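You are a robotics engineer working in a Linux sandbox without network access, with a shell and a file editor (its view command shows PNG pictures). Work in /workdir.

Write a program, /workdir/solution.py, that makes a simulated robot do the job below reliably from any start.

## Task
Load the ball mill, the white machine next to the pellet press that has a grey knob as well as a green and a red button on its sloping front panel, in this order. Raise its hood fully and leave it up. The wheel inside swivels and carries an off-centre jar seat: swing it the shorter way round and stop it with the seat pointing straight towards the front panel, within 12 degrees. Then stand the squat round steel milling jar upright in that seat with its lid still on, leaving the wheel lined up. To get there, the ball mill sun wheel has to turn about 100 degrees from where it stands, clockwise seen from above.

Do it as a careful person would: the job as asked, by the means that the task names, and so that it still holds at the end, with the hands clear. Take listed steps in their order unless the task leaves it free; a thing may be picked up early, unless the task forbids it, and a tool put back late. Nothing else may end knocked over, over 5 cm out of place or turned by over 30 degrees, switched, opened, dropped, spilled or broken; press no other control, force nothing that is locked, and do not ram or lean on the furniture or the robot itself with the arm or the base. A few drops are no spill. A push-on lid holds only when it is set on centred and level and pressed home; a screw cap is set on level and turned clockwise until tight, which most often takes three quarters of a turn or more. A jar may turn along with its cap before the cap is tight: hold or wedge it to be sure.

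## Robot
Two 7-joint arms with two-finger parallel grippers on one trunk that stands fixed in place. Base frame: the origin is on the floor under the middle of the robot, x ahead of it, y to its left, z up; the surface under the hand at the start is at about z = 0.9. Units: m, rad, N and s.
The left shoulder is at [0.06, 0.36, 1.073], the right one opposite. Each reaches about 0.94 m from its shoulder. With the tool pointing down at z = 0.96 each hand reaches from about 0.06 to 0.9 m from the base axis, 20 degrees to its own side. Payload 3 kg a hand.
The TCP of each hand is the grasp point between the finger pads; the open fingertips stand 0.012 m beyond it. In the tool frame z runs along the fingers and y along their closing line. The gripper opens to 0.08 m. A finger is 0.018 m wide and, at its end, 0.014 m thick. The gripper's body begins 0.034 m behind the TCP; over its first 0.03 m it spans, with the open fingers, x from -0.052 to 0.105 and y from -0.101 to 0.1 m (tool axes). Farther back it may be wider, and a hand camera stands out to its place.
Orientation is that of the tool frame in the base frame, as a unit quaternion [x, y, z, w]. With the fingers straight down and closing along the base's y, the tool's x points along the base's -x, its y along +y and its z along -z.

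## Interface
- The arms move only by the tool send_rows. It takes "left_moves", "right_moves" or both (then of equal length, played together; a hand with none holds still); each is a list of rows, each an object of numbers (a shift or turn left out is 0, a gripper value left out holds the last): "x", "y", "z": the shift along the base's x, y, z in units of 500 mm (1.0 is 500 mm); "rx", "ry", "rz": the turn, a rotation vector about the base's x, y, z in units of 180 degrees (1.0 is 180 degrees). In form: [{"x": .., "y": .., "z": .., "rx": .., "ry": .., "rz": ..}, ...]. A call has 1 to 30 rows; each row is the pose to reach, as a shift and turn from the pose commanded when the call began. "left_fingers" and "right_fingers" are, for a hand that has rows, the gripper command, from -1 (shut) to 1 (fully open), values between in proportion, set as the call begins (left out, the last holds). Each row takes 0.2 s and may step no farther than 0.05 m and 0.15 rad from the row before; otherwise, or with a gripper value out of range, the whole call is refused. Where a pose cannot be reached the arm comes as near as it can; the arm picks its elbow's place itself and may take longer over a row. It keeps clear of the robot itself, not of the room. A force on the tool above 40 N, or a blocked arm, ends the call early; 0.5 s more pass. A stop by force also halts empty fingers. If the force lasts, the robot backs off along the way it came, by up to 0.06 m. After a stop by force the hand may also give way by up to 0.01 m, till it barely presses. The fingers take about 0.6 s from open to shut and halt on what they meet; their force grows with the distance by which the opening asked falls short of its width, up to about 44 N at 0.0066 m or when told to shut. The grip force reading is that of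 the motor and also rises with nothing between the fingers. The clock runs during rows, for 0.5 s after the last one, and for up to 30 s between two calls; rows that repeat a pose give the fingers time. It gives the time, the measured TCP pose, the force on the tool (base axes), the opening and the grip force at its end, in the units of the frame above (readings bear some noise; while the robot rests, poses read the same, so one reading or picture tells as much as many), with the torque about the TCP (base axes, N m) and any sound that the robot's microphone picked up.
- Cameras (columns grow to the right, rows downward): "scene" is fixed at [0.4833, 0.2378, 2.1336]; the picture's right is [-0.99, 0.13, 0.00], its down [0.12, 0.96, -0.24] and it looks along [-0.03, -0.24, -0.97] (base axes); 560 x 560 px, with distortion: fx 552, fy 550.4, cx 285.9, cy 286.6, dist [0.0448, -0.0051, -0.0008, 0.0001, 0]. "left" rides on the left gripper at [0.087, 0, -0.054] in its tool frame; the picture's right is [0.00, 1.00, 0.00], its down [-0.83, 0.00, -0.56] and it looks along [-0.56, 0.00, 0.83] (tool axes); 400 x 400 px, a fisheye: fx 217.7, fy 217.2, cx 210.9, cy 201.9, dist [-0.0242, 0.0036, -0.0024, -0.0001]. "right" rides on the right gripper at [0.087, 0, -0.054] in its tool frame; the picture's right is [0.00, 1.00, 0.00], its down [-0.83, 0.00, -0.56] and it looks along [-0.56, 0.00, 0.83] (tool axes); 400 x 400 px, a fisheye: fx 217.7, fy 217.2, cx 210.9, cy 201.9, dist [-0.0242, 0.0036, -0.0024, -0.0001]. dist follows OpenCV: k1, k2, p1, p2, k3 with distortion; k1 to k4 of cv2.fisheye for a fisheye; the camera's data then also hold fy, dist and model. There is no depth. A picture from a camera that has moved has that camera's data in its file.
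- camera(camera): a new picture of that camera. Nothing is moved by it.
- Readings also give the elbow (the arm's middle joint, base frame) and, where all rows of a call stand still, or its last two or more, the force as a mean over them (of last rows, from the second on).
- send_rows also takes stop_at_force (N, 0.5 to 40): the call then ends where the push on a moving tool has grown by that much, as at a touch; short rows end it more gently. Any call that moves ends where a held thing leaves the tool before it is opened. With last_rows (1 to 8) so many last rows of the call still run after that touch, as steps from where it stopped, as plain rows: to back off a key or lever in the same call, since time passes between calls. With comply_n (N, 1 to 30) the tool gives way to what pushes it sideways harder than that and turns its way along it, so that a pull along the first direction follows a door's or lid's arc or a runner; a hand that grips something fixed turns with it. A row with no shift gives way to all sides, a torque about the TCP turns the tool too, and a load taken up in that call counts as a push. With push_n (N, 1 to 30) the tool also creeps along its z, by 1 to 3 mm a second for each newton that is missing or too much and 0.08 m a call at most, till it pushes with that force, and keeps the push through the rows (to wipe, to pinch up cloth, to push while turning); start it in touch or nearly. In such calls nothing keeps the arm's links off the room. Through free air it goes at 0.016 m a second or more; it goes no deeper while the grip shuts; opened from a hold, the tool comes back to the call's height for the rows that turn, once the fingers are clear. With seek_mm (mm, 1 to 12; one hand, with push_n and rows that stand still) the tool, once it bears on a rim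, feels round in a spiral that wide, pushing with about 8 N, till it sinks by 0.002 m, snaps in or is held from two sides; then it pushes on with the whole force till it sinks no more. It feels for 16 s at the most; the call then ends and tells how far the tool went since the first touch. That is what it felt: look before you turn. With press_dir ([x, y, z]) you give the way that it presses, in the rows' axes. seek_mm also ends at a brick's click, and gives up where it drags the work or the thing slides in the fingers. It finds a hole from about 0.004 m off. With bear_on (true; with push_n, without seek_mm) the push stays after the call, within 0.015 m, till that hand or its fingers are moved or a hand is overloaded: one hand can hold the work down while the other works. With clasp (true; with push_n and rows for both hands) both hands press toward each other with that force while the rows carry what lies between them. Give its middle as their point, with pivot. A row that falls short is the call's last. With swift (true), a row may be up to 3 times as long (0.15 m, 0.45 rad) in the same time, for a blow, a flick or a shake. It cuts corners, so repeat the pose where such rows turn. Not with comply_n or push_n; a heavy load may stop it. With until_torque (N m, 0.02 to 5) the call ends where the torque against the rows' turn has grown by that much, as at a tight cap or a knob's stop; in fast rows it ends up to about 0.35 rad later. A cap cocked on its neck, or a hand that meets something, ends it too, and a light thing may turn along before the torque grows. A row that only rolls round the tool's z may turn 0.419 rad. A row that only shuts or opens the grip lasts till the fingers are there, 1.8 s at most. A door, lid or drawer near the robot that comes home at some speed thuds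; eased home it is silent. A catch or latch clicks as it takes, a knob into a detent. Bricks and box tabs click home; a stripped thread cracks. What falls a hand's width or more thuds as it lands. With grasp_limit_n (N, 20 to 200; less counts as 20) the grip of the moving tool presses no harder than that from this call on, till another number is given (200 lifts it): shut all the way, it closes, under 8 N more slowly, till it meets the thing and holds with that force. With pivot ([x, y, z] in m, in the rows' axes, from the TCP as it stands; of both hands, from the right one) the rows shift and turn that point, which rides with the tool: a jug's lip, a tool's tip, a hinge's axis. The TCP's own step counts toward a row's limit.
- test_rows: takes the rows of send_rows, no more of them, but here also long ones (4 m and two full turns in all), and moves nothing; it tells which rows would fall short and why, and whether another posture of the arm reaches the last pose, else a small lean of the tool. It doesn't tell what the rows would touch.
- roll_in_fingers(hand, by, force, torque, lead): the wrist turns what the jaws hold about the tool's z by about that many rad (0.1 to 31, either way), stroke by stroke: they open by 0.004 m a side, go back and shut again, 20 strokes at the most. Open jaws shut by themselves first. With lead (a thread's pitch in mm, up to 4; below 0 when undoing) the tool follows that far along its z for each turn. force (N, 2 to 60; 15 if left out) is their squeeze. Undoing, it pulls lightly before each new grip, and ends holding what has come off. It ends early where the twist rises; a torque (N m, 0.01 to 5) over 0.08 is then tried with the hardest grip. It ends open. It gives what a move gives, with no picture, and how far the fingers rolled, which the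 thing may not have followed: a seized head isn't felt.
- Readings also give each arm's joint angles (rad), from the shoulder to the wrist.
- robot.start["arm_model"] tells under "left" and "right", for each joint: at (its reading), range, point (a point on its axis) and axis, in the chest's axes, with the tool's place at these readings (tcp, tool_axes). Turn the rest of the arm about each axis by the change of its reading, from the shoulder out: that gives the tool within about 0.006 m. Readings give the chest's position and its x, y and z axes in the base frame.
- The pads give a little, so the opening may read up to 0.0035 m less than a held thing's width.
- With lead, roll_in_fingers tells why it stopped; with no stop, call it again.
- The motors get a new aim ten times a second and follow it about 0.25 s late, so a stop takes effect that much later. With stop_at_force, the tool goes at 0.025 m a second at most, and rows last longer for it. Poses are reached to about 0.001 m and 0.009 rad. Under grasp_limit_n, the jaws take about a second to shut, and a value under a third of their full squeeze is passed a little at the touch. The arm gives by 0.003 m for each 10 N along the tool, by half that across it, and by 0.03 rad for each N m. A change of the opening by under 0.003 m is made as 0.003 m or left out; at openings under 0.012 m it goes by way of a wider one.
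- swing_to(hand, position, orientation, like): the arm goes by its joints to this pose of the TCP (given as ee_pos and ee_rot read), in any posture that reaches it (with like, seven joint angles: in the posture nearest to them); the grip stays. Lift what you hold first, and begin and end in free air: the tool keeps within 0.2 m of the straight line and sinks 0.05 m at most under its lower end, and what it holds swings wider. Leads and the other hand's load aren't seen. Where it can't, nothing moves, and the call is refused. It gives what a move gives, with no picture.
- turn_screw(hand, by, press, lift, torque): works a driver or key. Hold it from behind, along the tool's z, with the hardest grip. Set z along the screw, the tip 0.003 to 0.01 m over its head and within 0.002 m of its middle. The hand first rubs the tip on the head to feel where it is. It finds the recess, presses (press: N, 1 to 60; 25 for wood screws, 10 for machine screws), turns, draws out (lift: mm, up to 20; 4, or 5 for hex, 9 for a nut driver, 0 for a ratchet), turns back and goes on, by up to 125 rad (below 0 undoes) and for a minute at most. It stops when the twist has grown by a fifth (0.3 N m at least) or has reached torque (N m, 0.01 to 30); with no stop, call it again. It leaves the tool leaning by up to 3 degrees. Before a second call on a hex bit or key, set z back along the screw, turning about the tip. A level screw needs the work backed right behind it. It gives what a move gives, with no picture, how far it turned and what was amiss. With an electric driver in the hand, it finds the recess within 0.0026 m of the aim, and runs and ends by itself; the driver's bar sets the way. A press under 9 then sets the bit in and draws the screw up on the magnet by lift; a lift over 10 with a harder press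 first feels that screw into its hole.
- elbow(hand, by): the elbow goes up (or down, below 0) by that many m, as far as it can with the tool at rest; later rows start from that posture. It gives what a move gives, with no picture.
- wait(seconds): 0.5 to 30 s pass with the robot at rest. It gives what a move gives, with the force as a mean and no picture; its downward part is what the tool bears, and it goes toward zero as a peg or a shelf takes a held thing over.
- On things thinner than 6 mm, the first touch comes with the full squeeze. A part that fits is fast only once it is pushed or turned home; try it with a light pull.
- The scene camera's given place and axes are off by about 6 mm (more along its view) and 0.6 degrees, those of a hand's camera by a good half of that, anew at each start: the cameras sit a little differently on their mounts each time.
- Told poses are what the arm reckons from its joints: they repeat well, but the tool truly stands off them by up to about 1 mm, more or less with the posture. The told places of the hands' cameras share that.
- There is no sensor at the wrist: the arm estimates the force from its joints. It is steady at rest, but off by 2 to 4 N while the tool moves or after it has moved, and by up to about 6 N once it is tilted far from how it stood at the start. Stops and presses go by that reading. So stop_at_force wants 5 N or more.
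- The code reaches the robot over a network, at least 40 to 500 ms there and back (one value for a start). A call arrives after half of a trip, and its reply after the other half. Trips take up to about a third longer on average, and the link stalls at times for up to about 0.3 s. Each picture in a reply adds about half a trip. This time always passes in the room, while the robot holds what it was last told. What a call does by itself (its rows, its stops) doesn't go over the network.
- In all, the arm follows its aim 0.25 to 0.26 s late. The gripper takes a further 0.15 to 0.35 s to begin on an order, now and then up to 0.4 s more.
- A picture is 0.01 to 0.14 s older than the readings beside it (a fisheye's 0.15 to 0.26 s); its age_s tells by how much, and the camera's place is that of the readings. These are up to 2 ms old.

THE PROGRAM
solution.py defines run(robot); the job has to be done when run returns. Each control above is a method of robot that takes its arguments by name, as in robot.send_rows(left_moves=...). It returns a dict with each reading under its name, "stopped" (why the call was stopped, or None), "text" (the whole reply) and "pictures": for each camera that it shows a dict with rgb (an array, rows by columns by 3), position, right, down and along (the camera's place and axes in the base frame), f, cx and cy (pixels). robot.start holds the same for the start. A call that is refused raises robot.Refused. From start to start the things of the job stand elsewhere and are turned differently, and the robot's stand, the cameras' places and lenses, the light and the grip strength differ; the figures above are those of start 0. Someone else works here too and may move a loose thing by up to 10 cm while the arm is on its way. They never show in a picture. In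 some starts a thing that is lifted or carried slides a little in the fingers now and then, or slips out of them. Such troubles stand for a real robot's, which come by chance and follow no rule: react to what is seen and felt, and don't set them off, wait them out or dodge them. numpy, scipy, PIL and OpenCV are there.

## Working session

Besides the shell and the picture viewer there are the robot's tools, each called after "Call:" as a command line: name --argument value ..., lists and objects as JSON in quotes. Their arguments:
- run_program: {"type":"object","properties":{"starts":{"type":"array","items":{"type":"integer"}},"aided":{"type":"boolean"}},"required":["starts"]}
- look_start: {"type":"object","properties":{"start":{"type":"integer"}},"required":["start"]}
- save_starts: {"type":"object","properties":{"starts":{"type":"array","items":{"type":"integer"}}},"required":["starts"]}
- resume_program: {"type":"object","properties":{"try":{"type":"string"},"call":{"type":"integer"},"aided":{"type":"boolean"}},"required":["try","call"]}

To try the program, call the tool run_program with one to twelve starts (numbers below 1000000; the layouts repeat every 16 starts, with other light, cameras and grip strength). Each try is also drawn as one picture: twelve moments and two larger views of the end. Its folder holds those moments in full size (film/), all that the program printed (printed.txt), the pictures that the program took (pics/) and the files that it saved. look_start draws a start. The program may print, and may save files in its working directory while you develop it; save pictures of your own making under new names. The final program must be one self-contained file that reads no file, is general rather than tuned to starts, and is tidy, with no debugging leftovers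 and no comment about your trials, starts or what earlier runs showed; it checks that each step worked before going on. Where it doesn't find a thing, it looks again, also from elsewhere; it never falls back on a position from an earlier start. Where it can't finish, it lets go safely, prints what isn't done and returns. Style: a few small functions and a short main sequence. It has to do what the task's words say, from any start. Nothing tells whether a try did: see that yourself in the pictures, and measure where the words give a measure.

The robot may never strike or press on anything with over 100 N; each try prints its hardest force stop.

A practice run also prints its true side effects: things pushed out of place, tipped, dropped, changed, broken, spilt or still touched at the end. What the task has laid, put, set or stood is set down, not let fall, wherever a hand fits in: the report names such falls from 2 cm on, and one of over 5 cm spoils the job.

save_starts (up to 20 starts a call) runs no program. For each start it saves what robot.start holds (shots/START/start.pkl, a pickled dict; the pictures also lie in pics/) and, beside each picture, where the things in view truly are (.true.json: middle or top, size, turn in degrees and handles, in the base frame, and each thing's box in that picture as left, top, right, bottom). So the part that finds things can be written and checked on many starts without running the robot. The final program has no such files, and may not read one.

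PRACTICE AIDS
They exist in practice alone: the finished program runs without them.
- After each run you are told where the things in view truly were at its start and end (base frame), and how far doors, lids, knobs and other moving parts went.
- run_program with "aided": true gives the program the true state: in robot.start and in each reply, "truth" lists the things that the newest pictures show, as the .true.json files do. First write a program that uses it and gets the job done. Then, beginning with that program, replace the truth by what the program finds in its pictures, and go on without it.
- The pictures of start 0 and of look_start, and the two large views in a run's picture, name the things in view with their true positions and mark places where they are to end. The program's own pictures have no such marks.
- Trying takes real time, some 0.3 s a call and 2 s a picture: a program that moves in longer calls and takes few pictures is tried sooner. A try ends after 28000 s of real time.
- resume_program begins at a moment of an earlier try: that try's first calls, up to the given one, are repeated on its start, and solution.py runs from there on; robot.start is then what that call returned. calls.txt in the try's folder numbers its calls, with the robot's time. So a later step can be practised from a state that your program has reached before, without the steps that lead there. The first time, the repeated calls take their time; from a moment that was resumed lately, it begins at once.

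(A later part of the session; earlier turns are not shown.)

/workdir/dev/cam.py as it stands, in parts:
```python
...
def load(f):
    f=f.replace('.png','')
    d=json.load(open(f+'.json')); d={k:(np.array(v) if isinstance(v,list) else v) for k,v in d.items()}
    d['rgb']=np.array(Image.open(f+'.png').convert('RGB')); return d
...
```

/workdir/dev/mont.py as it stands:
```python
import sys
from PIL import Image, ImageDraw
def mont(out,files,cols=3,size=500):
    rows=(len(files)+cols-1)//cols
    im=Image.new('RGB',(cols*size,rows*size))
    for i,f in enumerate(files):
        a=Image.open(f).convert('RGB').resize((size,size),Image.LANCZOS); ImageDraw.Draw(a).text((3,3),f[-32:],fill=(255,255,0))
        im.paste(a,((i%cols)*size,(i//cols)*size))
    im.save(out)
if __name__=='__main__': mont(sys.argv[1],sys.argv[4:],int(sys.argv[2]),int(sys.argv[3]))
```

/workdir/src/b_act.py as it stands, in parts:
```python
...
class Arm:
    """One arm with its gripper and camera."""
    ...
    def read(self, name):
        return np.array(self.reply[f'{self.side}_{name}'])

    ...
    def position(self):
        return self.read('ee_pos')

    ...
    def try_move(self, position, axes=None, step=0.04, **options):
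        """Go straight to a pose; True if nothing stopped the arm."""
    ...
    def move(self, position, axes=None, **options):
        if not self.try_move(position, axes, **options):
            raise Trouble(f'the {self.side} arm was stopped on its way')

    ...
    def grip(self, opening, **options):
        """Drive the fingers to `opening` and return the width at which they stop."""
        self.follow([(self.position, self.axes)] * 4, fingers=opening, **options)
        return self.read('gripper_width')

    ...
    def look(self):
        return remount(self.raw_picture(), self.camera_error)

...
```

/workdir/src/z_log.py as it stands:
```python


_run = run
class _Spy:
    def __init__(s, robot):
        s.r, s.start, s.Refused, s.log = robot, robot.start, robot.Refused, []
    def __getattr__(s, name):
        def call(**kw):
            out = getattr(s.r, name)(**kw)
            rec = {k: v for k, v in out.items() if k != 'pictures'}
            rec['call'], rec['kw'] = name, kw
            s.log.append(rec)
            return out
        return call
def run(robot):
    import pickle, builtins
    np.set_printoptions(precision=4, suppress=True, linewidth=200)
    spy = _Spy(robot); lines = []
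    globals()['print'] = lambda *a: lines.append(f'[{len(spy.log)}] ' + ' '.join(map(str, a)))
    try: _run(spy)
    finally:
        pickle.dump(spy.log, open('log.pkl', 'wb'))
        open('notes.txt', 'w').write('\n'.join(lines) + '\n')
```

View /workdir/runs/010_start0/film.png

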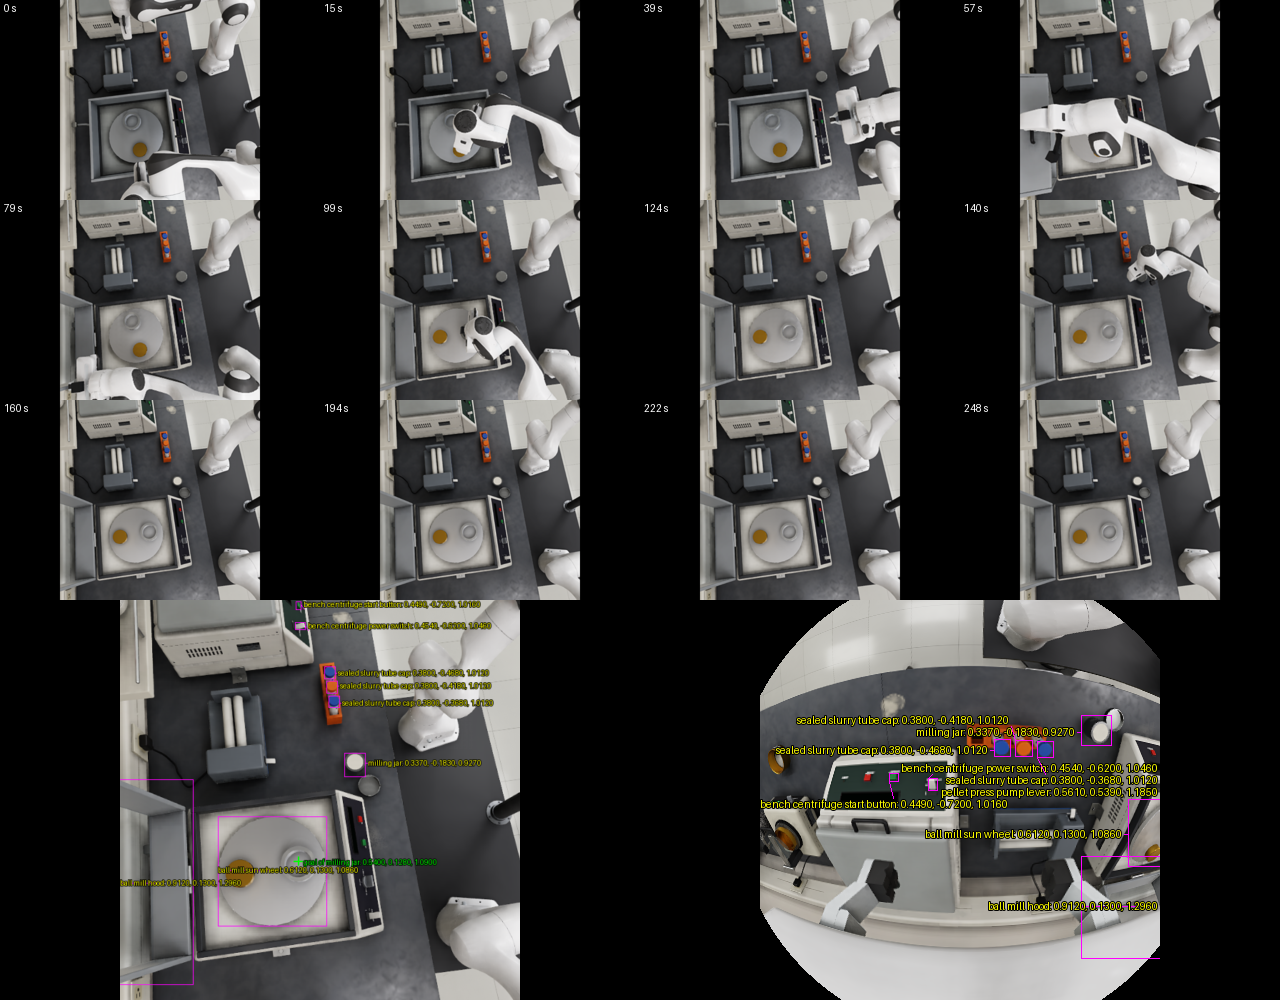

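```bash
cd /workdir && cat > dev/lg.py <<'E'
import pickle,sys,numpy as np
np.set_printoptions(precision=4,suppress=True,linewidth=220)
L=pickle.load(open(sys.argv[1]+'/log.pkl','rb'))
a=int(sys.argv[2]) if len(sys.argv)>2 else 1; b=int(sys.argv[3]) if len(sys.argv)>3 else len(L)
for i,r in enumerate(L,1):
    if not a<=i<=b: continue
    kw=r['kw']
    if r['call']=='camera':
        print(i,'cam',kw['camera'],[ (t['name'][:12],t.get('middle')) for t in r.get('truth',[]) if 'milling' in t['name'] or 'mill jar/' in t['name']]); continue
    s='right' if 'right_moves' in kw or kw.get('hand')=='right' else 'left'
    if r['call']=='wait': s=last
    last=s
    o={k:(len(v) if k.endswith('moves') else (round(v,2) if isinstance(v,float) else v)) for k,v in kw.items()}
    print(i,f"{r['t']:.0f}",r['call'][:4],s[0],np.array(r[s+'_ee_pos']),'F',np.round(r[s+'_ft_force'],1),'w',r[s+'_gripper_width'],r[s+'_gripper_force'],list(o.values()),r['stopped'] or '', *( [r[k] for k in r if 'sound' in k]))
E
python3 dev/lg.py runs/010_start0 54 72; python3 - <<'E'
import pickle
L=pickle.load(open('/workdir/runs/010_start0/log.pkl','rb'))
for i in range(62,69): print(i+1,L[i]['text'],'\n')
E
ls runs/010_start0/film; cat runs/010_start0/printed.txt
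```

```text
54 130 send l [ 0.3047 -0.199   1.2296] F [ 0.2 -0.7  1.3] w 0.0801 0.1 [19, 1.0] 
55 132 wait l [ 0.3049 -0.1989  1.2298] F [ 0.3 -0.7  1.3] w 0.0801 0.0 [0.5] 
56 cam left [('milling jar', None), ('milling jar ', None)]
57 135 send l [ 0.3083 -0.204   1.1707] F [-0.2  1.1  1.5] w 0.0801 0.1 [2] 
58 136 send l [ 0.3093 -0.2032  1.049 ] F [-1.2  0.8  1.4] w 0.0801 0.1 [4] 
59 138 wait l [ 0.3091 -0.2031  1.0494] F [-1.5  0.6  1.4] w 0.0801 0.1 [0.5] 
60 cam left [('milling jar', None), ('milling jar ', None)]
61 140 send l [ 0.3093 -0.2028  1.0102] F [-0.5  0.9 -0.1] w 0.0801 0.0 [1] 
62 144 send l [ 0.3092 -0.2042  0.9447] F [-1.3  1.7  3.4] w 0.0801 0.1 [8, 17] 
63 146 send l [ 0.309  -0.2041  0.945 ] F [1.6 0.8 3.3] w 0.0638 43.8 [200, 4, -1.0] 
64 149 send l [ 0.31   -0.2034  1.0689] F [-0.4  0.5 -6.6] w 0.0636 44.1 [9] 
65 152 send l [ 0.3084 -0.2039  1.19  ] F [ 0.7  1.7 -0.7] w 0.0551 43.7 [7] 
66 153 send l [ 0.3094 -0.204   1.1995] F [-0.3  0.9 -0.2] w 0.0551 43.9 [1] 
67 158 send l [0.3093 0.5407 1.4034] F [-0.4 -0.2  2.2] w 0.0801 0.0 [20, 1.0] 
68 159 send l [0.3093 0.5406 1.4034] F [ 0.2 -0.2  1.3] w 0.0801 0.0 [1] 
69 160 send l [0.3104 0.5405 1.4033] F [-0.9 -1.   0.3] w 0.0801 0.1 [1, 1.0] 
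70 cam scene [('milling jar', None)]
71 166 send r [0.5245 0.1288 1.2009] F [ 1.1  0.4 -1.7] w 0.0801 0.0 [19, 1.0] 
72 167 wait r [0.5245 0.129  1.2006] F [ 1.1  0.  -0.3] w 0.0801 0.0 [0.5] 
63 t: 146.1
left_ee_pos: [0.309, -0.2041, 0.945]
left_ee_rot: [0.547, 0.837, 0.001, 0.001]
left_ft_force: [1.6, 0.8, 3.3]
left_mean force: [-0.19, 1.31, 3.27]
left_torque: [-0.09, 0.17, 0.16]
left_gripper_width: 0.0638
left_gripper_force: 43.8
left_joint angles: [-1.173, -0.525, 2.248, 1.92, 0.501, 0.937, -0.326]
left_elbow: [0.0411, 0.1482, 1.3199]
right_ee_pos: [0.3106, -0.5391, 1.4029]
right_ee_rot: [0.0, 1.0, 0.0, 0.0]
right_ft_force: [-0.4, -0.7, -0.3]
right_mean force: [-0.18, -0.74, -0.74]
right_torque: [-0.02, -0.02, 0.04]
right_gripper_width: 0.0801
right_gripper_force: 0.0
right_joint angles: [-0.138, -0.604, -0.253, 1.733, -0.157, 1.991, -0.414]
right_elbow: [-0.0551, -0.365, 1.379]
left joints allow a turn about the tool's z of: [3.491, -2.618]
chest position: [-0.0001, 0.0004, 1.0731]
chest axes: [[1.0, 0.0, 0.0], [0.0, 1.0, 0.0], [0.0, 0.0, 1.0]] 

64 t: 148.8
left_ee_pos: [0.31, -0.2034, 1.0689]
left_ee_rot: [0.547, 0.837, 0.001, 0.001]
left_ft_force: [-0.4, 0.5, -6.6]
left_torque: [-0.03, 0.05, 0.18]
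left_gripper_width: 0.0636
left_gripper_force: 44.1
left_joint angles: [-1.077, -0.367, 2.115, 1.792, 0.335, 1.173, -0.223]
left_elbow: [0.0501, 0.192, 1.3529]
right_ee_pos: [0.3107, -0.5393, 1.4028]
right_ee_rot: [0.0, 1.0, 0.0, 0.0]
right_ft_force: [-0.4, 0.5, -1.3]
right_torque: [-0.13, -0.02, 0.0]
right_gripper_width: 0.0801
right_gripper_force: 0.0
right_joint angles: [-0.138, -0.604, -0.253, 1.733, -0.157, 1.991, -0.414]
right_elbow: [-0.0551, -0.365, 1.379]
left joints allow a turn about the tool's z of: [3.491, -2.618]
chest position: [0.0, 0.0003, 1.0731]
chest axes: [[1.0, 0.0, -0.0001], [0.0, 1.0, 0.0001], [0.0001, -0.0001, 1.0]] 

65 t: 151.7
left_ee_pos: [0.3084, -0.2039, 1.19]
left_ee_rot: [0.547, 0.837, -0.002, 0.0]
left_ft_force: [0.7, 1.7, -0.7]
left_torque: [-0.22, 0.09, 0.22]
left_gripper_width: 0.0551
left_gripper_force: 43.7
left_joint angles: [-1.087, -0.312, 2.077, 1.534, 0.278, 1.456, -0.176]
left_elbow: [0.0608, 0.2071, 1.3611]
right_ee_pos: [0.3107, -0.5392, 1.4029]
right_ee_rot: [0.0, 1.0, 0.0, 0.0]
right_ft_force: [1.0, -0.1, -3.2]
right_torque: [-0.13, 0.09, -0.03]
right_gripper_width: 0.0801
right_gripper_force: 0.2
right_joint angles: [-0.138, -0.604, -0.253, 1.733, -0.157, 1.991, -0.414]
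right_elbow: [-0.0551, -0.365, 1.379]
left joints allow a turn about the tool's z of: [3.491, -2.618]
chest position: [-0.0001, 0.0004, 1.0731]
chest axes: [[1.0, 0.0, 0.0], [0.0, 1.0, 0.0], [0.0, 0.0, 1.0]]
heard: pop, thud 

66 t: 152.8
left_ee_pos: [0.3094, -0.204, 1.1995]
left_ee_rot: [0.547, 0.837, -0.002, 0.0]
left_ft_force: [-0.3, 0.9, -0.2]
left_torque: [-0.23, -0.06, 0.19]
left_gripper_width: 0.0551
left_gripper_force: 43.9
left_joint angles: [-1.096, -0.319, 2.075, 1.503, 0.283, 1.484, -0.18]
left_elbow: [0.0622, 0.2048, 1.361]
right_ee_pos: [0.3107, -0.5391, 1.4029]
right_ee_rot: [0.0, 1.0, -0.001, 0.0]
right_ft_force: [1.1, -0.1, -3.1]
right_torque: [-0.13, 0.11, -0.03]
right_gripper_width: 0.0801
right_gripper_force: 0.0
right_joint angles: [-0.138, -0.604, -0.253, 1.733, -0.157, 1.991, -0.414]
right_elbow: [-0.0551, -0.365, 1.379]
left joints allow a turn about the tool's z of: [3.491, -2.618]
chest position: [-0.0001, 0.0004, 1.0731]
chest axes: [[1.0, 0.0, 0.0], [0.0, 1.0, 0.0], [0.0, 0.0, 1.0]] 

67 t: 157.8
left_ee_pos: [0.3093, 0.5407, 1.4034]
left_ee_rot: [0.0, 1.0, -0.001, 0.001]
left_ft_force: [-0.4, -0.2, 2.2]
left_torque: [-0.03, -0.18, 0.11]
left_gripper_width: 0.0801
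left_gripper_force: 0.0
left_joint angles: [-1.787, 1.152, 2.665, 1.609, -0.763, 2.487, 0.496]
left_elbow: [0.041, 0.6209, 1.269]
right_ee_pos: [0.3107, -0.5392, 1.4029]
right_ee_rot: [-0.001, 1.0, 0.0, 0.0]
right_ft_force: [0.7, 0.1, -0.5]
right_torque: [-0.1, 0.12, 0.12]
right_gripper_width: 0.0801
right_gripper_force: 0.1
right_joint angles: [-0.138, -0.604, -0.253, 1.733, -0.157, 1.991, -0.414]
right_elbow: [-0.0551, -0.365, 1.379]
left joints allow a turn about the tool's z of: [4.363, -2.269]
chest position: [-0.0001, 0.0003, 1.0731]
chest axes: [[1.0, 0.0001, 0.0], [-0.0001, 1.0, 0.0001], [0.0, -0.0001, 1.0]]
heard: thud 

68 t: 158.9
left_ee_pos: [0.3093, 0.5406, 1.4034]
left_ee_rot: [0.001, 1.0, 0.001, 0.001]
left_ft_force: [0.2, -0.2, 1.3]
left_mean force: [0.11, -0.22, 1.23]
left_torque: [-0.01, -0.12, 0.1]
left_gripper_width: 0.0801
left_gripper_force: 0.0
left_joint angles: [-1.789, 1.15, 2.665, 1.609, -0.766, 2.489, 0.492]
left_elbow: [0.041, 0.6209, 1.269]
right_ee_pos: [0.3106, -0.5391, 1.4029]
right_ee_rot: [0.0, 1.0, 0.0, 0.0]
right_ft_force: [0.7, 0.1, -0.3]
right_mean force: [0.63, 0.17, -0.42]
right_torque: [-0.1, 0.13, 0.12]
right_gripper_width: 0.0801
right_gripper_force: 0.2
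right_joint angles: [-0.138, -0.604, -0.253, 1.733, -0.157, 1.991, -0.414]
right_elbow: [-0.0551, -0.365, 1.379]
left joints allow a turn about the tool's z of: [4.363, -2.269]
chest position: [-0.0001, 0.0004, 1.0731]
chest axes: [[1.0, 0.0, 0.0], [0.0, 1.0, 0.0], [0.0, 0.0, 1.0]] 

69 t: 160.1
left_ee_pos: [0.3104, 0.5405, 1.4033]
left_ee_rot: [0.001, 1.0, 0.001, 0.001]
left_ft_force: [-0.9, -1.0, 0.3]
left_torque: [0.07, -0.24, 0.14]
left_gripper_width: 0.0801
left_gripper_force: 0.1
left_joint angles: [-1.787, 1.148, 2.663, 1.609, -0.766, 2.487, 0.492]
left_elbow: [0.0419, 0.62, 1.269]
right_ee_pos: [0.3108, -0.5391, 1.4029]
right_ee_rot: [0.0, 1.0, 0.0, 0.0]
right_ft_force: [0.7, 0.2, -0.5]
right_torque: [-0.11, 0.13, 0.11]
right_gripper_width: 0.0801
right_gripper_force: 0.0
right_joint angles: [-0.138, -0.604, -0.253, 1.733, -0.157, 1.991, -0.414]
right_elbow: [-0.0551, -0.365, 1.379]
left joints allow a turn about the tool's z of: [4.363, -2.269]
chest position: [0.0, 0.0004, 1.0731]
chest axes: [[1.0, 0.0, -0.0001], [0.0, 1.0, 0.0], [0.0001, 0.0, 1.0]] 

00_0s.png
01_15s.png
02_39s.png
03_57s.png
04_79s.png
05_99s.png
06_124s.png
07_140s.png
08_160s.png
09_194s.png
10_222s.png
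11_248s.png
```

```bash
cd /workdir && cat > mkx.sh <<'E'
#!/bin/sh
# experiment build: library + experiment's run + spy
cd /workdir
cat src/a_see.py src/b_act.py $1 src/z_log.py > solution.py
python3 -c "import ast;ast.parse(open('solution.py').read())"
E
chmod +x mkx.sh
cat > dev/x1.py <<'E'

def run(robot):
    arm = Arm(robot, 'left')
    p0, R = arm.position, arm.axes
    arm.look()
    for k in range(1, 13):
        arm.try_move(p0 + [0, 0, 0.02 * k], R, step=0.015)
        print(k, arm.position, arm.read('ft_force'), arm.read('gripper_width'), arm.read('gripper_force'), arm.reply.get('heard'))
        r = robot.camera(camera='left')
        print([t for t in r['truth'] if t['name'].startswith('milling jar')])
E
./mkx.sh dev/x1.py; python3 - <<'E'
import pickle
L=pickle.load(open('/workdir/runs/010_start0/log.pkl','rb'))
print(L[64].keys()); print(L[59]['truth'])
E
```

```text
dict_keys(['stopped', 'text', 't', 'left_ee_pos', 'left_ee_rot', 'left_ft_force', 'left_torque', 'left_gripper_width', 'left_gripper_force', 'left_joint angles', 'left_elbow', 'right_ee_pos', 'right_ee_rot', 'right_ft_force', 'right_torque', 'right_gripper_width', 'right_gripper_force', 'right_joint angles', 'right_elbow', "left joints allow a turn about the tool's z of", 'chest position', 'chest axes', 'heard', 'truth', 'call', 'kw'])
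[{'name': 'ball mill hood', 'centre': [0.912, 0.13, 1.296], 'handles': [[0.937, 0.13, 1.521]], 'moves': 'turns', 'axis': [0.0, 1.0, 0.0], 'pivot': [0.818, 0.13, 1.105], 'now': 100.0, 'shut_open': [0.0, 100.0]}, {'name': 'ball mill sun wheel', 'centre': [0.612, 0.13, 1.086], 'moves': 'turns', 'axis': [0.0, 0.0, 1.0], 'pivot': [0.61, 0.13, 1.08], 'now': 1.4, 'shut_open': [0.0, 360.0]}, {'name': 'milling jar', 'centre': [0.31, -0.203, 0.926], 'size': [0.064, 0.064, 0.053], 'yaw': -90.0, 'tilt': 0, 'foot_top_z': [0.9, 0.953]}, {'name': 'ball mill jar seat', 'top': [0.54, 0.128, 1.09], 'size': [0.068, 0.068], 'yaw': -89.0}, {'name': 'milling jar cap', 'centre': [0.31, -0.203, 0.962], 'size': [0.07, 0.07, 0.017], 'yaw': -90.0, 'tilt': 0, 'foot_top_z': [0.953, 0.97]}, {'name': 'sealed slurry tube cap', 'centre': [0.38, -0.368, 1.012], 'size': [0.033, 0.033, 0.013], 'yaw': -90.0, 'tilt': 0, 'foot_top_z': [1.005, 1.018]}, {'name': 'sealed slurry tube', 'centre': [0.38, -0.368, 0.955], 'size': [0.027, 0.027, 0.1], 'yaw': -90.0, 'tilt': 0, 'foot_top_z': [0.905, 1.005]}, {'name': 'ball mill stop button', 'centre': [0.355, 0.01, 0.998], 'handles': [[0.352, 0.01, 1.0]], 'moves': 'slides', 'axis': [0.83, 0.0, -0.55], 'now': -0.0, 'shut_open': [0.0, 0.003]}, {'name': 'sealed slurry tube cap', 'centre': [0.38, -0.418, 1.012], 'size': [0.033, 0.033, 0.013], 'yaw': -90.0, 'tilt': 0, 'foot_top_z': [1.005, 1.018]}, {'name': 'sealed slurry tube', 'centre': [0.38, -0.418, 0.955], 'size': [0.027, 0.027, 0.1], 'yaw': -90.0, 'tilt': 0, 'foot_top_z': [0.905, 1.005]}, {'name': 'sealed slurry tube cap', 'centre': [0.38, -0.468, 1.012], 'size': [0.033, 0.033, 0.013], 'yaw': -90.0, 'tilt': 0, 'foot_top_z': [1.005, 1.018]}, {'name': 'tube rack', 'centre': [0.38, -0.443, 0.925], 'size': [0.2, 0.05, 0.05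], 'yaw': -90.0, 'tilt': 0, 'foot_top_z': [0.9, 0.95]}, {'name': 'sealed slurry tube', 'centre': [0.38, -0.468, 0.955], 'size': [0.027, 0.027, 0.1], 'yaw': -90.0, 'tilt': 0, 'foot_top_z': [0.905, 1.005]}, {'name': 'ball mill start button', 'centre': [0.355, 0.08, 0.998], 'handles': [[0.352, 0.08, 1.0]], 'moves': 'slides', 'axis': [0.83, 0.0, -0.55], 'now': -0.0, 'shut_open': [0.0, 0.003]}, {'name': 'roller mixer motor switch', 'centre': [0.599, -0.215, 0.967], 'handles': [[0.59, -0.215, 0.965]], 'moves': 'turns', 'axis': [0.0, 1.0, 0.0], 'pivot': [0.613, -0.215, 0.972], 'now': -0.0, 'shut_open': [0.0, 36.0]}, {'name': 'bench centrifuge power switch', 'centre': [0.454, -0.62, 1.046], 'handles': [[0.446, -0.62, 1.048]], 'moves': 'turns', 'axis': [0.0, 1.0, 0.0], 'pivot': [0.469, -0.62, 1.042], 'now': -0.0, 'shut_open': [0.0, 36.0]}]
```

Call:
resume_program --try "010_start0" --call 63 --aided true

```text
start 0: the program ran to its end; ended at 172 s after 26 calls; force stops 0; side effects: mill jar/cap is still touched; picture: runs/011_start0/film.png
truly, at the start (base frame, m): ball mill hood middle [0.614, 0.13, 1.164], turned to -0.0 degrees (shut 0.0, open 100.0); ball mill sun wheel middle [0.61, 0.132, 1.086], turned to 100.0 degrees (shut 0.0, open 360.0); milling jar middle [0.31, -0.203, 0.926], turned -90.0 degrees; ball mill jar seat top [0.622, 0.061, 1.09], turned 10.0 degrees; pellet press pump lever middle [0.561, 0.539, 1.185], turned to -0.0 degrees (shut 0.0, open 38.0); powder jar middle [0.777, -0.297, 1.585], turned -103.0 degrees; sealed slurry tube cap middle [0.38, -0.368, 1.012], turned -90.0 degrees; roller mixer front roller middle [0.682, -0.352, 0.97], turned to 0.0 degrees (shut 0.0, open 360.0); sealed slurry tube cap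 middle [0.38, -0.418, 1.012], turned -90.0 degrees; ball mill power switch middle [0.36, 0.28, 1.026], turned to -0.0 degrees (shut 0.0, open 36.0); roller mixer rear roller middle [0.718, -0.352, 0.97], turned to 0.0 degrees (shut 0.0, open 360.0); sealed slurry tube cap middle [0.38, -0.468, 1.012], turned -90.0 degrees; roller mixer motor switch middle [0.599, -0.215, 0.967], turned to -0.0 degrees (shut 0.0, open 36.0); bench centrifuge power switch middle [0.454, -0.62, 1.046], turned to -0.0 degrees (shut 0.0, open 36.0); roller mixer middle [0.699, -0.32, 0.955], turned -90.0 degrees; pellet press guard door middle [0.494, 0.703, 1.143], turned to 0.0 degrees (shut 0.0, open 110.0)
truly, at the end (base frame, m): ball mill hood middle [0.912, 0.13, 1.296], turned to 100.0 degrees (shut 0.0, open 100.0); ball mill sun wheel middle [0.612, 0.13, 1.086], turned to 1.4 degrees (shut 0.0, open 360.0); milling jar middle [0.285, -0.209, 0.927], turned -95.0 degrees; ball mill jar seat top [0.54, 0.128, 1.09], turned -89.0 degrees; milling jar cap middle [0.308, -0.203, 1.199], turned -91.0 degrees; sealed slurry tube cap middle [0.38, -0.368, 1.012], turned -90.0 degrees; sealed slurry tube cap middle [0.38, -0.418, 1.012], turned -90.0 degrees; ball mill stop button middle [0.355, 0.01, 0.998], slid to -0.0 (shut 0.0, open 0.003); sealed slurry tube middle [0.38, -0.368, 0.955], turned -90.0 degrees; sealed slurry tube middle [0.38, -0.418, 0.955], turned -90.0 degrees; sealed slurry tube cap middle [0.38, -0.468, 1.012], turned -90.0 degrees; ball mill start button middle [0.355, 0.08, 0.998], slid to -0.0 (shut 0.0, open 0.003); sealed slurry tube middle [0.38, -0.468, 0.955], turned -90.0 degrees; tube rack middle [0.38, -0.443, 0.925], turned -90.0 degrees; roller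 mixer motor switch middle [0.599, -0.215, 0.967], turned to -0.0 degrees (shut 0.0, open 36.0); bench centrifuge power switch middle [0.454, -0.62, 1.046], turned to -0.0 degrees (shut 0.0, open 36.0)
truly, parts that move: ball mill hood turns from 0 (shut) to 100 (open) degrees: -0 at the start, -0 to 100 on the way, 100 at the end; ball mill sun wheel turns from 0 (shut) to 360 (open) degrees: 100 at the start, 1.4 to 100 on the way, 1.4 at the end; pellet press pump lever turns from 0 (shut) to 38 (open) degrees: -0 at the start, -0 to -0 on the way, -0 at the end; roller mixer front roller turns from 0 (shut) to 360 (open) degrees: 0 at the start, 0 to 0 on the way, 0 at the end; ball mill power switch turns from 0 (shut) to 36 (open) degrees: -0 at the start, -0 to -0 on the way, -0 at the end; roller mixer rear roller turns from 0 (shut) to 360 (open) degrees: 0 at the start, 0 to 0 on the way, 0 at the end; roller mixer motor switch turns from 0 (shut) to 36 (open) degrees: -0 at the start, -0 to -0 on the way, -0 at the end; bench centrifuge power switch turns from 0 (shut) to 36 (open) degrees: -0 at the start, -0 to -0 on the way, -0 at the end
```

```bash
cd /workdir && cat runs/011_start0/notes.txt | sed -e "s/'name': //g; s/'size': \[[^]]*\], //g; s/'foot_top_z'.\{,16\}\]//g" | cut -c1-250; ls runs/011_start0/pics/*left.png; python3 dev/mont.py dev/m0.png 4 400 $(ls runs/011_start0/pics/*left.png | tail -12)
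```

```text
[3] 1 [ 0.309  -0.2038  0.9641] [-0.8  1.1 -5.9] 0.0636 44.4 None
[4] [{'milling jar', 'centre': [0.308, -0.203, 0.946], 'yaw': -90.0, 'tilt': 0, }, {'milling jar cap', 'centre': [0.308, -0.203, 0.981], 'yaw': -90.0, 'tilt': 0, 
[5] 2 [ 0.309  -0.2043  0.9853] [-0.1  1.  -8.2] 0.0636 44.1 None
[6] [{'milling jar', 'centre': [0.309, -0.204, 0.967], 'yaw': -90.0, 'tilt': 0, }, {'milling jar cap', 'centre': [0.309, -0.204, 1.002], 'yaw': -90.0, 'tilt': 0, 
[7] 3 [ 0.3092 -0.2045  1.0043] [ 1.6  1.1 -5.8] 0.0636 44.4 None
[8] [{'milling jar', 'centre': [0.309, -0.204, 0.986], 'yaw': -90.0, 'tilt': 0, }, {'milling jar cap', 'centre': [0.309, -0.204, 1.021], 'yaw': -90.0, 'tilt': 0, 
[9] 4 [ 0.3099 -0.2041  1.025 ] [-1.3  0.5 -5.2] 0.0636 43.9 None
[10] [{'milling jar', 'centre': [0.309, -0.203, 1.007], 'yaw': -90.0, 'tilt': 0, }, {'milling jar cap', 'centre': [0.309, -0.203, 1.042], 'yaw': -90.0, 'tilt': 0, }]
[11] 5 [ 0.3084 -0.2039  1.0458] [-1.4  1.  -6.2] 0.0636 44.0 None
[12] [{'milling jar', 'centre': [0.308, -0.203, 1.027], 'yaw': -90.0, 'tilt': 0, }, {'milling jar cap', 'centre': [0.308, -0.203, 1.062], 'yaw': -90.0, 'tilt': 0, }]
[13] 6 [ 0.3094 -0.2043  1.0646] [ 0.3  2.  -6.5] 0.0636 43.9 None
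[14] [{'milling jar', 'centre': [0.309, -0.204, 1.046], 'yaw': -90.0, 'tilt': 0, }, {'milling jar cap', 'centre': [0.309, -0.204, 1.081], 'yaw': -90.0, 'tilt': 0, 
[15] 7 [ 0.3091 -0.2042  1.0844] [ 0.5  1.4 -5.5] 0.0636 44.2 None
[16] [{'milling jar', 'centre': [0.308, -0.203, 1.066], 'yaw': -90.0, 'tilt': 0, }, {'milling jar cap', 'centre': [0.309, -0.203, 1.101], 'yaw': -90.0, 'tilt': 0, 
[17] 8 [ 0.3089 -0.204   1.106 ] [-0.3  0.9  0.6] 0.0551 6.4 pop, thud
[18] [{'milling jar', 'centre': [0.285, -0.209, 0.927], 'yaw': -95.0, 'tilt': 0, }, {'milling jar cap', 'centre': [0.308, -0.203, 1.119], 'yaw': -91.0, 'tilt': 0, 
[19] 9 [ 0.3087 -0.2041  1.1242] [-0.4 -0.3 -0.6] 0.0551 43.6 None
[20] [{'milling jar', 'centre': [0.285, -0.209, 0.927], 'yaw': -95.0, 'tilt': 0, }, {'milling jar cap', 'centre': [0.308, -0.203, 1.139], 'yaw': -91.0, 'tilt': 0, 
[21] 10 [ 0.3093 -0.2042  1.145 ] [-1.5  0.3  0. ] 0.0551 44.3 None
[22] [{'milling jar', 'centre': [0.285, -0.209, 0.927], 'yaw': -95.0, 'tilt': 0, }, {'milling jar cap', 'centre': [0.309, -0.203, 1.159], 'yaw': -91.0, 'tilt': 0, }]
[23] 11 [ 0.3089 -0.2042  1.1649] [ 0.3  1.  -0.6] 0.0551 43.6 None
[24] [{'milling jar', 'centre': [0.285, -0.209, 0.927], 'yaw': -95.0, 'tilt': 0, }, {'milling jar cap', 'centre': [0.308, -0.203, 1.179], 'yaw': -91.0, 'tilt': 1, 
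[25] 12 [ 0.3094 -0.2039  1.1846] [-0.3  0.  -1.1] 0.0551 43.5 None
[26] [{'milling jar', 'centre': [0.285, -0.209, 0.927], 'yaw': -95.0, 'tilt': 0, }, {'milling jar cap', 'centre': [0.308, -0.203, 1.199], 'yaw': -91.0, 'tilt': 0, 
runs/011_start0/pics/088_left.png
runs/011_start0/pics/090_left.png
runs/011_start0/pics/092_left.png
runs/011_start0/pics/094_left.png
runs/011_start0/pics/097_left.png
runs/011_start0/pics/099_left.png
runs/011_start0/pics/101_left.png
runs/011_start0/pics/103_left.png
runs/011_start0/pics/105_left.png
runs/011_start0/pics/108_left.png
runs/011_start0/pics/110_left.png
runs/011_start0/pics/112_left.png
runs/011_start0/pics/114_left.png
```

View /workdir/dev/m0.png

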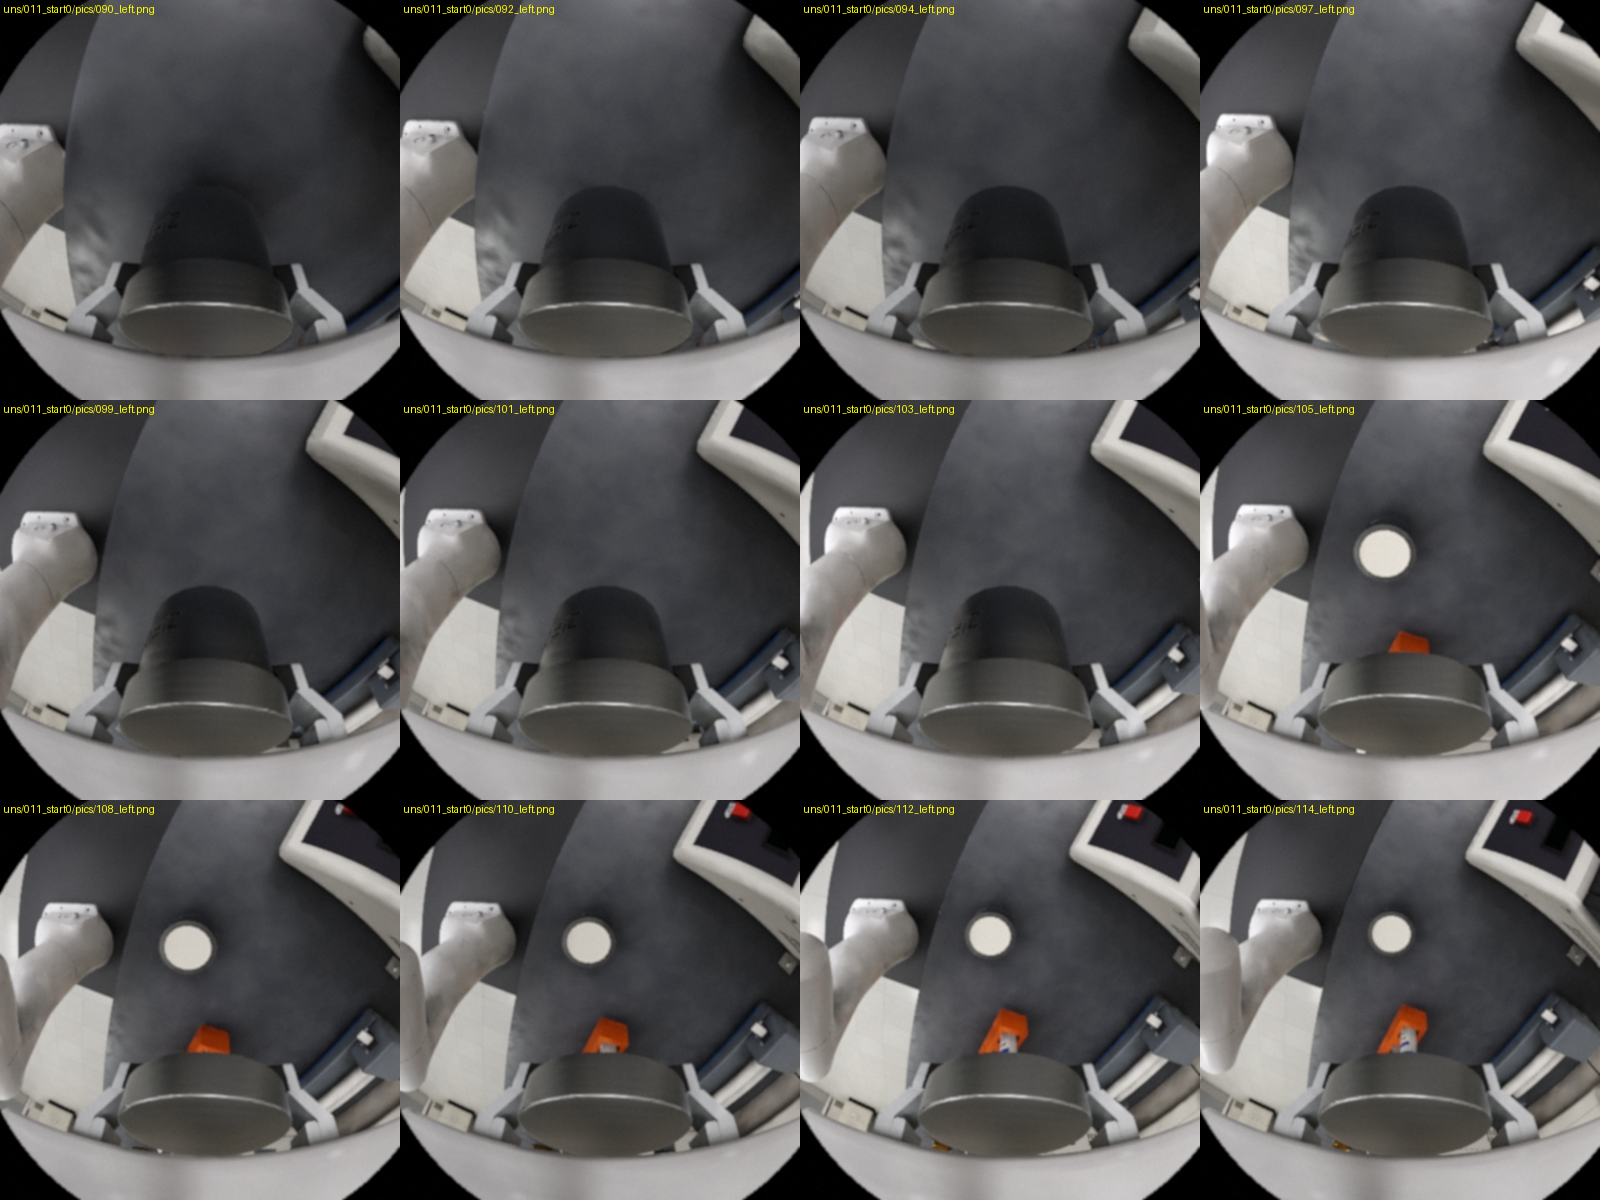

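```bash
cd /workdir && cat > dev/x2.py <<'E'

H = 0.056
def run(robot):
    arm = Arm(robot, 'left')
    R = arm.axes
    p0 = np.r_[arm.position[:2], 0.9 + H]
    arm.move(p0, R)
    arm.grip(0, grasp_limit_n=200)
    for k in [0.003, 0.01] + list(np.arange(0.04, 0.27, 0.03)):
        arm.try_move(p0 + [0, 0, k], R, step=0.015)
        print(round(k, 3), arm.position, arm.read('ft_force'), arm.read('gripper_width'), arm.read('gripper_force'), arm.reply.get('heard'))
        r = robot.camera(camera='left')
        print([(t['centre'], t['tilt']) for t in r['truth'] if t['name'].startswith('milling jar')])
E
./mkx.sh dev/x2.py
```

```text
(no output)
```

Call:
resume_program --try "010_start0" --call 62 --aided true

```text
start 0: the program ran to its end; ended at 168 s after 22 calls; force stops 0; side effects: mill jar/cap is still touched; picture: runs/012_start0/film.png
truly, at the start (base frame, m): ball mill hood middle [0.614, 0.13, 1.164], turned to -0.0 degrees (shut 0.0, open 100.0); ball mill sun wheel middle [0.61, 0.132, 1.086], turned to 100.0 degrees (shut 0.0, open 360.0); milling jar middle [0.31, -0.203, 0.926], turned -90.0 degrees; ball mill jar seat top [0.622, 0.061, 1.09], turned 10.0 degrees; pellet press pump lever middle [0.561, 0.539, 1.185], turned to -0.0 degrees (shut 0.0, open 38.0); powder jar middle [0.777, -0.297, 1.585], turned -103.0 degrees; sealed slurry tube cap middle [0.38, -0.368, 1.012], turned -90.0 degrees; roller mixer front roller middle [0.682, -0.352, 0.97], turned to 0.0 degrees (shut 0.0, open 360.0); sealed slurry tube cap middle [0.38, -0.418, 1.012], turned -90.0 degrees; ball mill power switch middle [0.36, 0.28, 1.026], turned to -0.0 degrees (shut 0.0, open 36.0); roller mixer rear roller middle [0.718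, -0.352, 0.97], turned to 0.0 degrees (shut 0.0, open 360.0); sealed slurry tube cap middle [0.38, -0.468, 1.012], turned -90.0 degrees; roller mixer motor switch middle [0.599, -0.215, 0.967], turned to -0.0 degrees (shut 0.0, open 36.0); bench centrifuge power switch middle [0.454, -0.62, 1.046], turned to -0.0 degrees (shut 0.0, open 36.0); roller mixer middle [0.699, -0.32, 0.955], turned -90.0 degrees; pellet press guard door middle [0.494, 0.703, 1.143], turned to 0.0 degrees (shut 0.0, open 110.0)
truly, at the end (base frame, m): ball mill hood middle [0.912, 0.13, 1.296], turned to 100.0 degrees (shut 0.0, open 100.0); ball mill sun wheel middle [0.612, 0.13, 1.086], turned to 1.4 degrees (shut 0.0, open 360.0); milling jar middle [0.309, -0.204, 1.177], turned -90.0 degrees; ball mill jar seat top [0.54, 0.128, 1.09], turned -89.0 degrees; milling jar cap middle [0.309, -0.204, 1.212], turned -90.0 degrees; sealed slurry tube cap middle [0.38, -0.368, 1.012], turned -90.0 degrees; sealed slurry tube cap middle [0.38, -0.418, 1.012], turned -90.0 degrees; ball mill stop button middle [0.355, 0.01, 0.998], slid to -0.0 (shut 0.0, open 0.003); sealed slurry tube middle [0.38, -0.368, 0.955], turned -90.0 degrees; sealed slurry tube cap middle [0.38, -0.468, 1.012], turned -90.0 degrees; sealed slurry tube middle [0.38, -0.418, 0.955], turned -90.0 degrees; ball mill start button middle [0.355, 0.08, 0.998], slid to -0.0 (shut 0.0, open 0.003); sealed slurry tube middle [0.38, -0.468, 0.955], turned -90.0 degrees; roller mixer motor switch middle [0.599, -0.215, 0.967], turned to -0.0 degrees (shut 0.0, open 36.0); tube rack middle [0.38, -0.443, 0.925], turned -90.0 degrees; bench centrifuge power switch middle [0.454, -0.62, 1.046], turned to -0.0 degrees (shut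 0.0, open 36.0)
truly, parts that move: ball mill hood turns from 0 (shut) to 100 (open) degrees: -0 at the start, -0 to 100 on the way, 100 at the end; ball mill sun wheel turns from 0 (shut) to 360 (open) degrees: 100 at the start, 1.4 to 100 on the way, 1.4 at the end; pellet press pump lever turns from 0 (shut) to 38 (open) degrees: -0 at the start, -0 to -0 on the way, -0 at the end; roller mixer front roller turns from 0 (shut) to 360 (open) degrees: 0 at the start, 0 to 0 on the way, 0 at the end; ball mill power switch turns from 0 (shut) to 36 (open) degrees: -0 at the start, -0 to -0 on the way, -0 at the end; roller mixer rear roller turns from 0 (shut) to 360 (open) degrees: 0 at the start, 0 to 0 on the way, 0 at the end; roller mixer motor switch turns from 0 (shut) to 36 (open) degrees: -0 at the start, -0 to -0 on the way, -0 at the end; bench centrifuge power switch turns from 0 (shut) to 36 (open) degrees: -0 at the start, -0 to -0 on the way, -0 at the end
```

```bash
cd /workdir && cat $(ls -d runs/* | tail -1)/notes.txt
```

```text
[3] 0.003 [ 0.3092 -0.2036  0.9565] [-0.8 -0.7 -6.2] 0.0695 44.1 None
[4] [([0.309, -0.204, 0.928], 1), ([0.309, -0.203, 0.963], 1)]
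[5] 0.01 [ 0.3098 -0.2056  0.9686] [-1.3  0.6 -5.2] 0.0695 44.2 None
[6] [([0.309, -0.204, 0.94], 0), ([0.309, -0.204, 0.975], 0)]
[7] 0.04 [ 0.3091 -0.2038  0.9958] [ 0.5  1.2 -5.4] 0.0695 44.4 None
[8] [([0.308, -0.203, 0.967], 1), ([0.309, -0.203, 1.002], 1)]
[9] 0.07 [ 0.3093 -0.2037  1.0259] [ 0.4  0.7 -5.6] 0.0695 44.2 None
[10] [([0.308, -0.203, 0.997], 0), ([0.309, -0.203, 1.033], 0)]
[11] 0.1 [ 0.3097 -0.2049  1.0566] [-0.7  1.7 -5.6] 0.0695 44.3 None
[12] [([0.309, -0.204, 1.027], 1), ([0.309, -0.204, 1.062], 1)]
[13] 0.13 [ 0.3083 -0.2039  1.0859] [-1.4  0.6 -6.4] 0.0695 44.1 None
[14] [([0.308, -0.203, 1.057], 1), ([0.308, -0.203, 1.092], 1)]
[15] 0.16 [ 0.3098 -0.2038  1.1156] [ 0.4 -0.5 -5.6] 0.0695 43.8 None
[16] [([0.309, -0.203, 1.087], 1), ([0.309, -0.203, 1.122], 1)]
[17] 0.19 [ 0.3095 -0.2042  1.1468] [-0.8  1.1 -6.6] 0.0695 43.9 None
[18] [([0.309, -0.204, 1.117], 0), ([0.309, -0.204, 1.153], 0)]
[19] 0.22 [ 0.3094 -0.2042  1.1753] [ 1.2  0.8 -6. ] 0.0695 43.8 None
[20] [([0.309, -0.204, 1.146], 1), ([0.309, -0.204, 1.181], 1)]
[21] 0.25 [ 0.3095 -0.2042  1.2062] [-0.6  0.1 -5.7] 0.0695 44.5 None
[22] [([0.309, -0.204, 1.177], 0), ([0.309, -0.204, 1.212], 0)]
```

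```bash
cd /workdir && cat > dev/x2.py <<'E'

H = 0.047
def run(robot):
    arm = Arm(robot, 'left')
    R = arm.axes
    p0 = np.r_[arm.position[:2], 0.9 + H]
    arm.move(p0, R)
    arm.move(p0, R)
    arm.grip(0, grasp_limit_n=200)
    print(arm.position, arm.read('gripper_width'))
    for k in [0.01, 0.13] + list(np.arange(0.14, 0.19, 0.005)) + [0.25]:
        arm.try_move(p0 + [0, 0, k], R, step=0.015)
        print(round(k, 3), arm.reply['t'], arm.position, arm.read('ft_force'), arm.read('gripper_width'), arm.read('gripper_force'), arm.reply.get('heard'))
        r = robot.camera(camera='left')
        print([(t['centre'], t['tilt']) for t in r['truth'] if t['name'].startswith('milling jar')], r.get('t'), r.get('left_gripper_width'), r.get('left_gripper_force'), r.get('heard'))
E
./mkx.sh dev/x2.py
```

```text
(no output)
```

Call:
resume_program --try "010_start0" --call 62 --aided true

```text
start 0: the program ran to its end; ended at 174 s after 29 calls; force stops 0; side effects: mill jar is still touched; picture: runs/013_start0/film.png
truly, at the start (base frame, m): ball mill hood middle [0.614, 0.13, 1.164], turned to -0.0 degrees (shut 0.0, open 100.0); ball mill sun wheel middle [0.61, 0.132, 1.086], turned to 100.0 degrees (shut 0.0, open 360.0); milling jar middle [0.31, -0.203, 0.926], turned -90.0 degrees; ball mill jar seat top [0.622, 0.061, 1.09], turned 10.0 degrees; pellet press pump lever middle [0.561, 0.539, 1.185], turned to -0.0 degrees (shut 0.0, open 38.0); powder jar middle [0.777, -0.297, 1.585], turned -103.0 degrees; sealed slurry tube cap middle [0.38, -0.368, 1.012], turned -90.0 degrees; roller mixer front roller middle [0.682, -0.352, 0.97], turned to 0.0 degrees (shut 0.0, open 360.0); sealed slurry tube cap middle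 [0.38, -0.418, 1.012], turned -90.0 degrees; ball mill power switch middle [0.36, 0.28, 1.026], turned to -0.0 degrees (shut 0.0, open 36.0); roller mixer rear roller middle [0.718, -0.352, 0.97], turned to 0.0 degrees (shut 0.0, open 360.0); sealed slurry tube cap middle [0.38, -0.468, 1.012], turned -90.0 degrees; roller mixer motor switch middle [0.599, -0.215, 0.967], turned to -0.0 degrees (shut 0.0, open 36.0); bench centrifuge power switch middle [0.454, -0.62, 1.046], turned to -0.0 degrees (shut 0.0, open 36.0); roller mixer middle [0.699, -0.32, 0.955], turned -90.0 degrees; pellet press guard door middle [0.494, 0.703, 1.143], turned to 0.0 degrees (shut 0.0, open 110.0)
truly, at the end (base frame, m): ball mill hood middle [0.912, 0.13, 1.296], turned to 100.0 degrees (shut 0.0, open 100.0); ball mill sun wheel middle [0.612, 0.13, 1.086], turned to 1.4 degrees (shut 0.0, open 360.0); milling jar middle [0.309, -0.203, 1.177], turned -90.0 degrees; ball mill jar seat top [0.54, 0.128, 1.09], turned -89.0 degrees; milling jar cap middle [0.309, -0.203, 1.212], turned -90.0 degrees; sealed slurry tube cap middle [0.38, -0.368, 1.012], turned -90.0 degrees; sealed slurry tube cap middle [0.38, -0.418, 1.012], turned -90.0 degrees; ball mill stop button middle [0.355, 0.01, 0.998], slid to -0.0 (shut 0.0, open 0.003); sealed slurry tube middle [0.38, -0.368, 0.955], turned -90.0 degrees; sealed slurry tube cap middle [0.38, -0.468, 1.012], turned -90.0 degrees; sealed slurry tube middle [0.38, -0.418, 0.955], turned -90.0 degrees; ball mill start button middle [0.355, 0.08, 0.998], slid to -0.0 (shut 0.0, open 0.003); sealed slurry tube middle [0.38, -0.468, 0.955], turned -90.0 degrees; tube rack middle [0.38, -0.443, 0.925], turned -90.0 degrees; roller mixer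 motor switch middle [0.599, -0.215, 0.967], turned to -0.0 degrees (shut 0.0, open 36.0); bench centrifuge power switch middle [0.454, -0.62, 1.046], turned to -0.0 degrees (shut 0.0, open 36.0)
truly, parts that move: ball mill hood turns from 0 (shut) to 100 (open) degrees: -0 at the start, -0 to 100 on the way, 100 at the end; ball mill sun wheel turns from 0 (shut) to 360 (open) degrees: 100 at the start, 1.4 to 100 on the way, 1.4 at the end; pellet press pump lever turns from 0 (shut) to 38 (open) degrees: -0 at the start, -0 to -0 on the way, -0 at the end; roller mixer front roller turns from 0 (shut) to 360 (open) degrees: 0 at the start, 0 to 0 on the way, 0 at the end; ball mill power switch turns from 0 (shut) to 36 (open) degrees: -0 at the start, -0 to -0 on the way, -0 at the end; roller mixer rear roller turns from 0 (shut) to 360 (open) degrees: 0 at the start, 0 to 0 on the way, 0 at the end; roller mixer motor switch turns from 0 (shut) to 36 (open) degrees: -0 at the start, -0 to -0 on the way, -0 at the end; bench centrifuge power switch turns from 0 (shut) to 36 (open) degrees: -0 at the start, -0 to -0 on the way, -0 at the end
```

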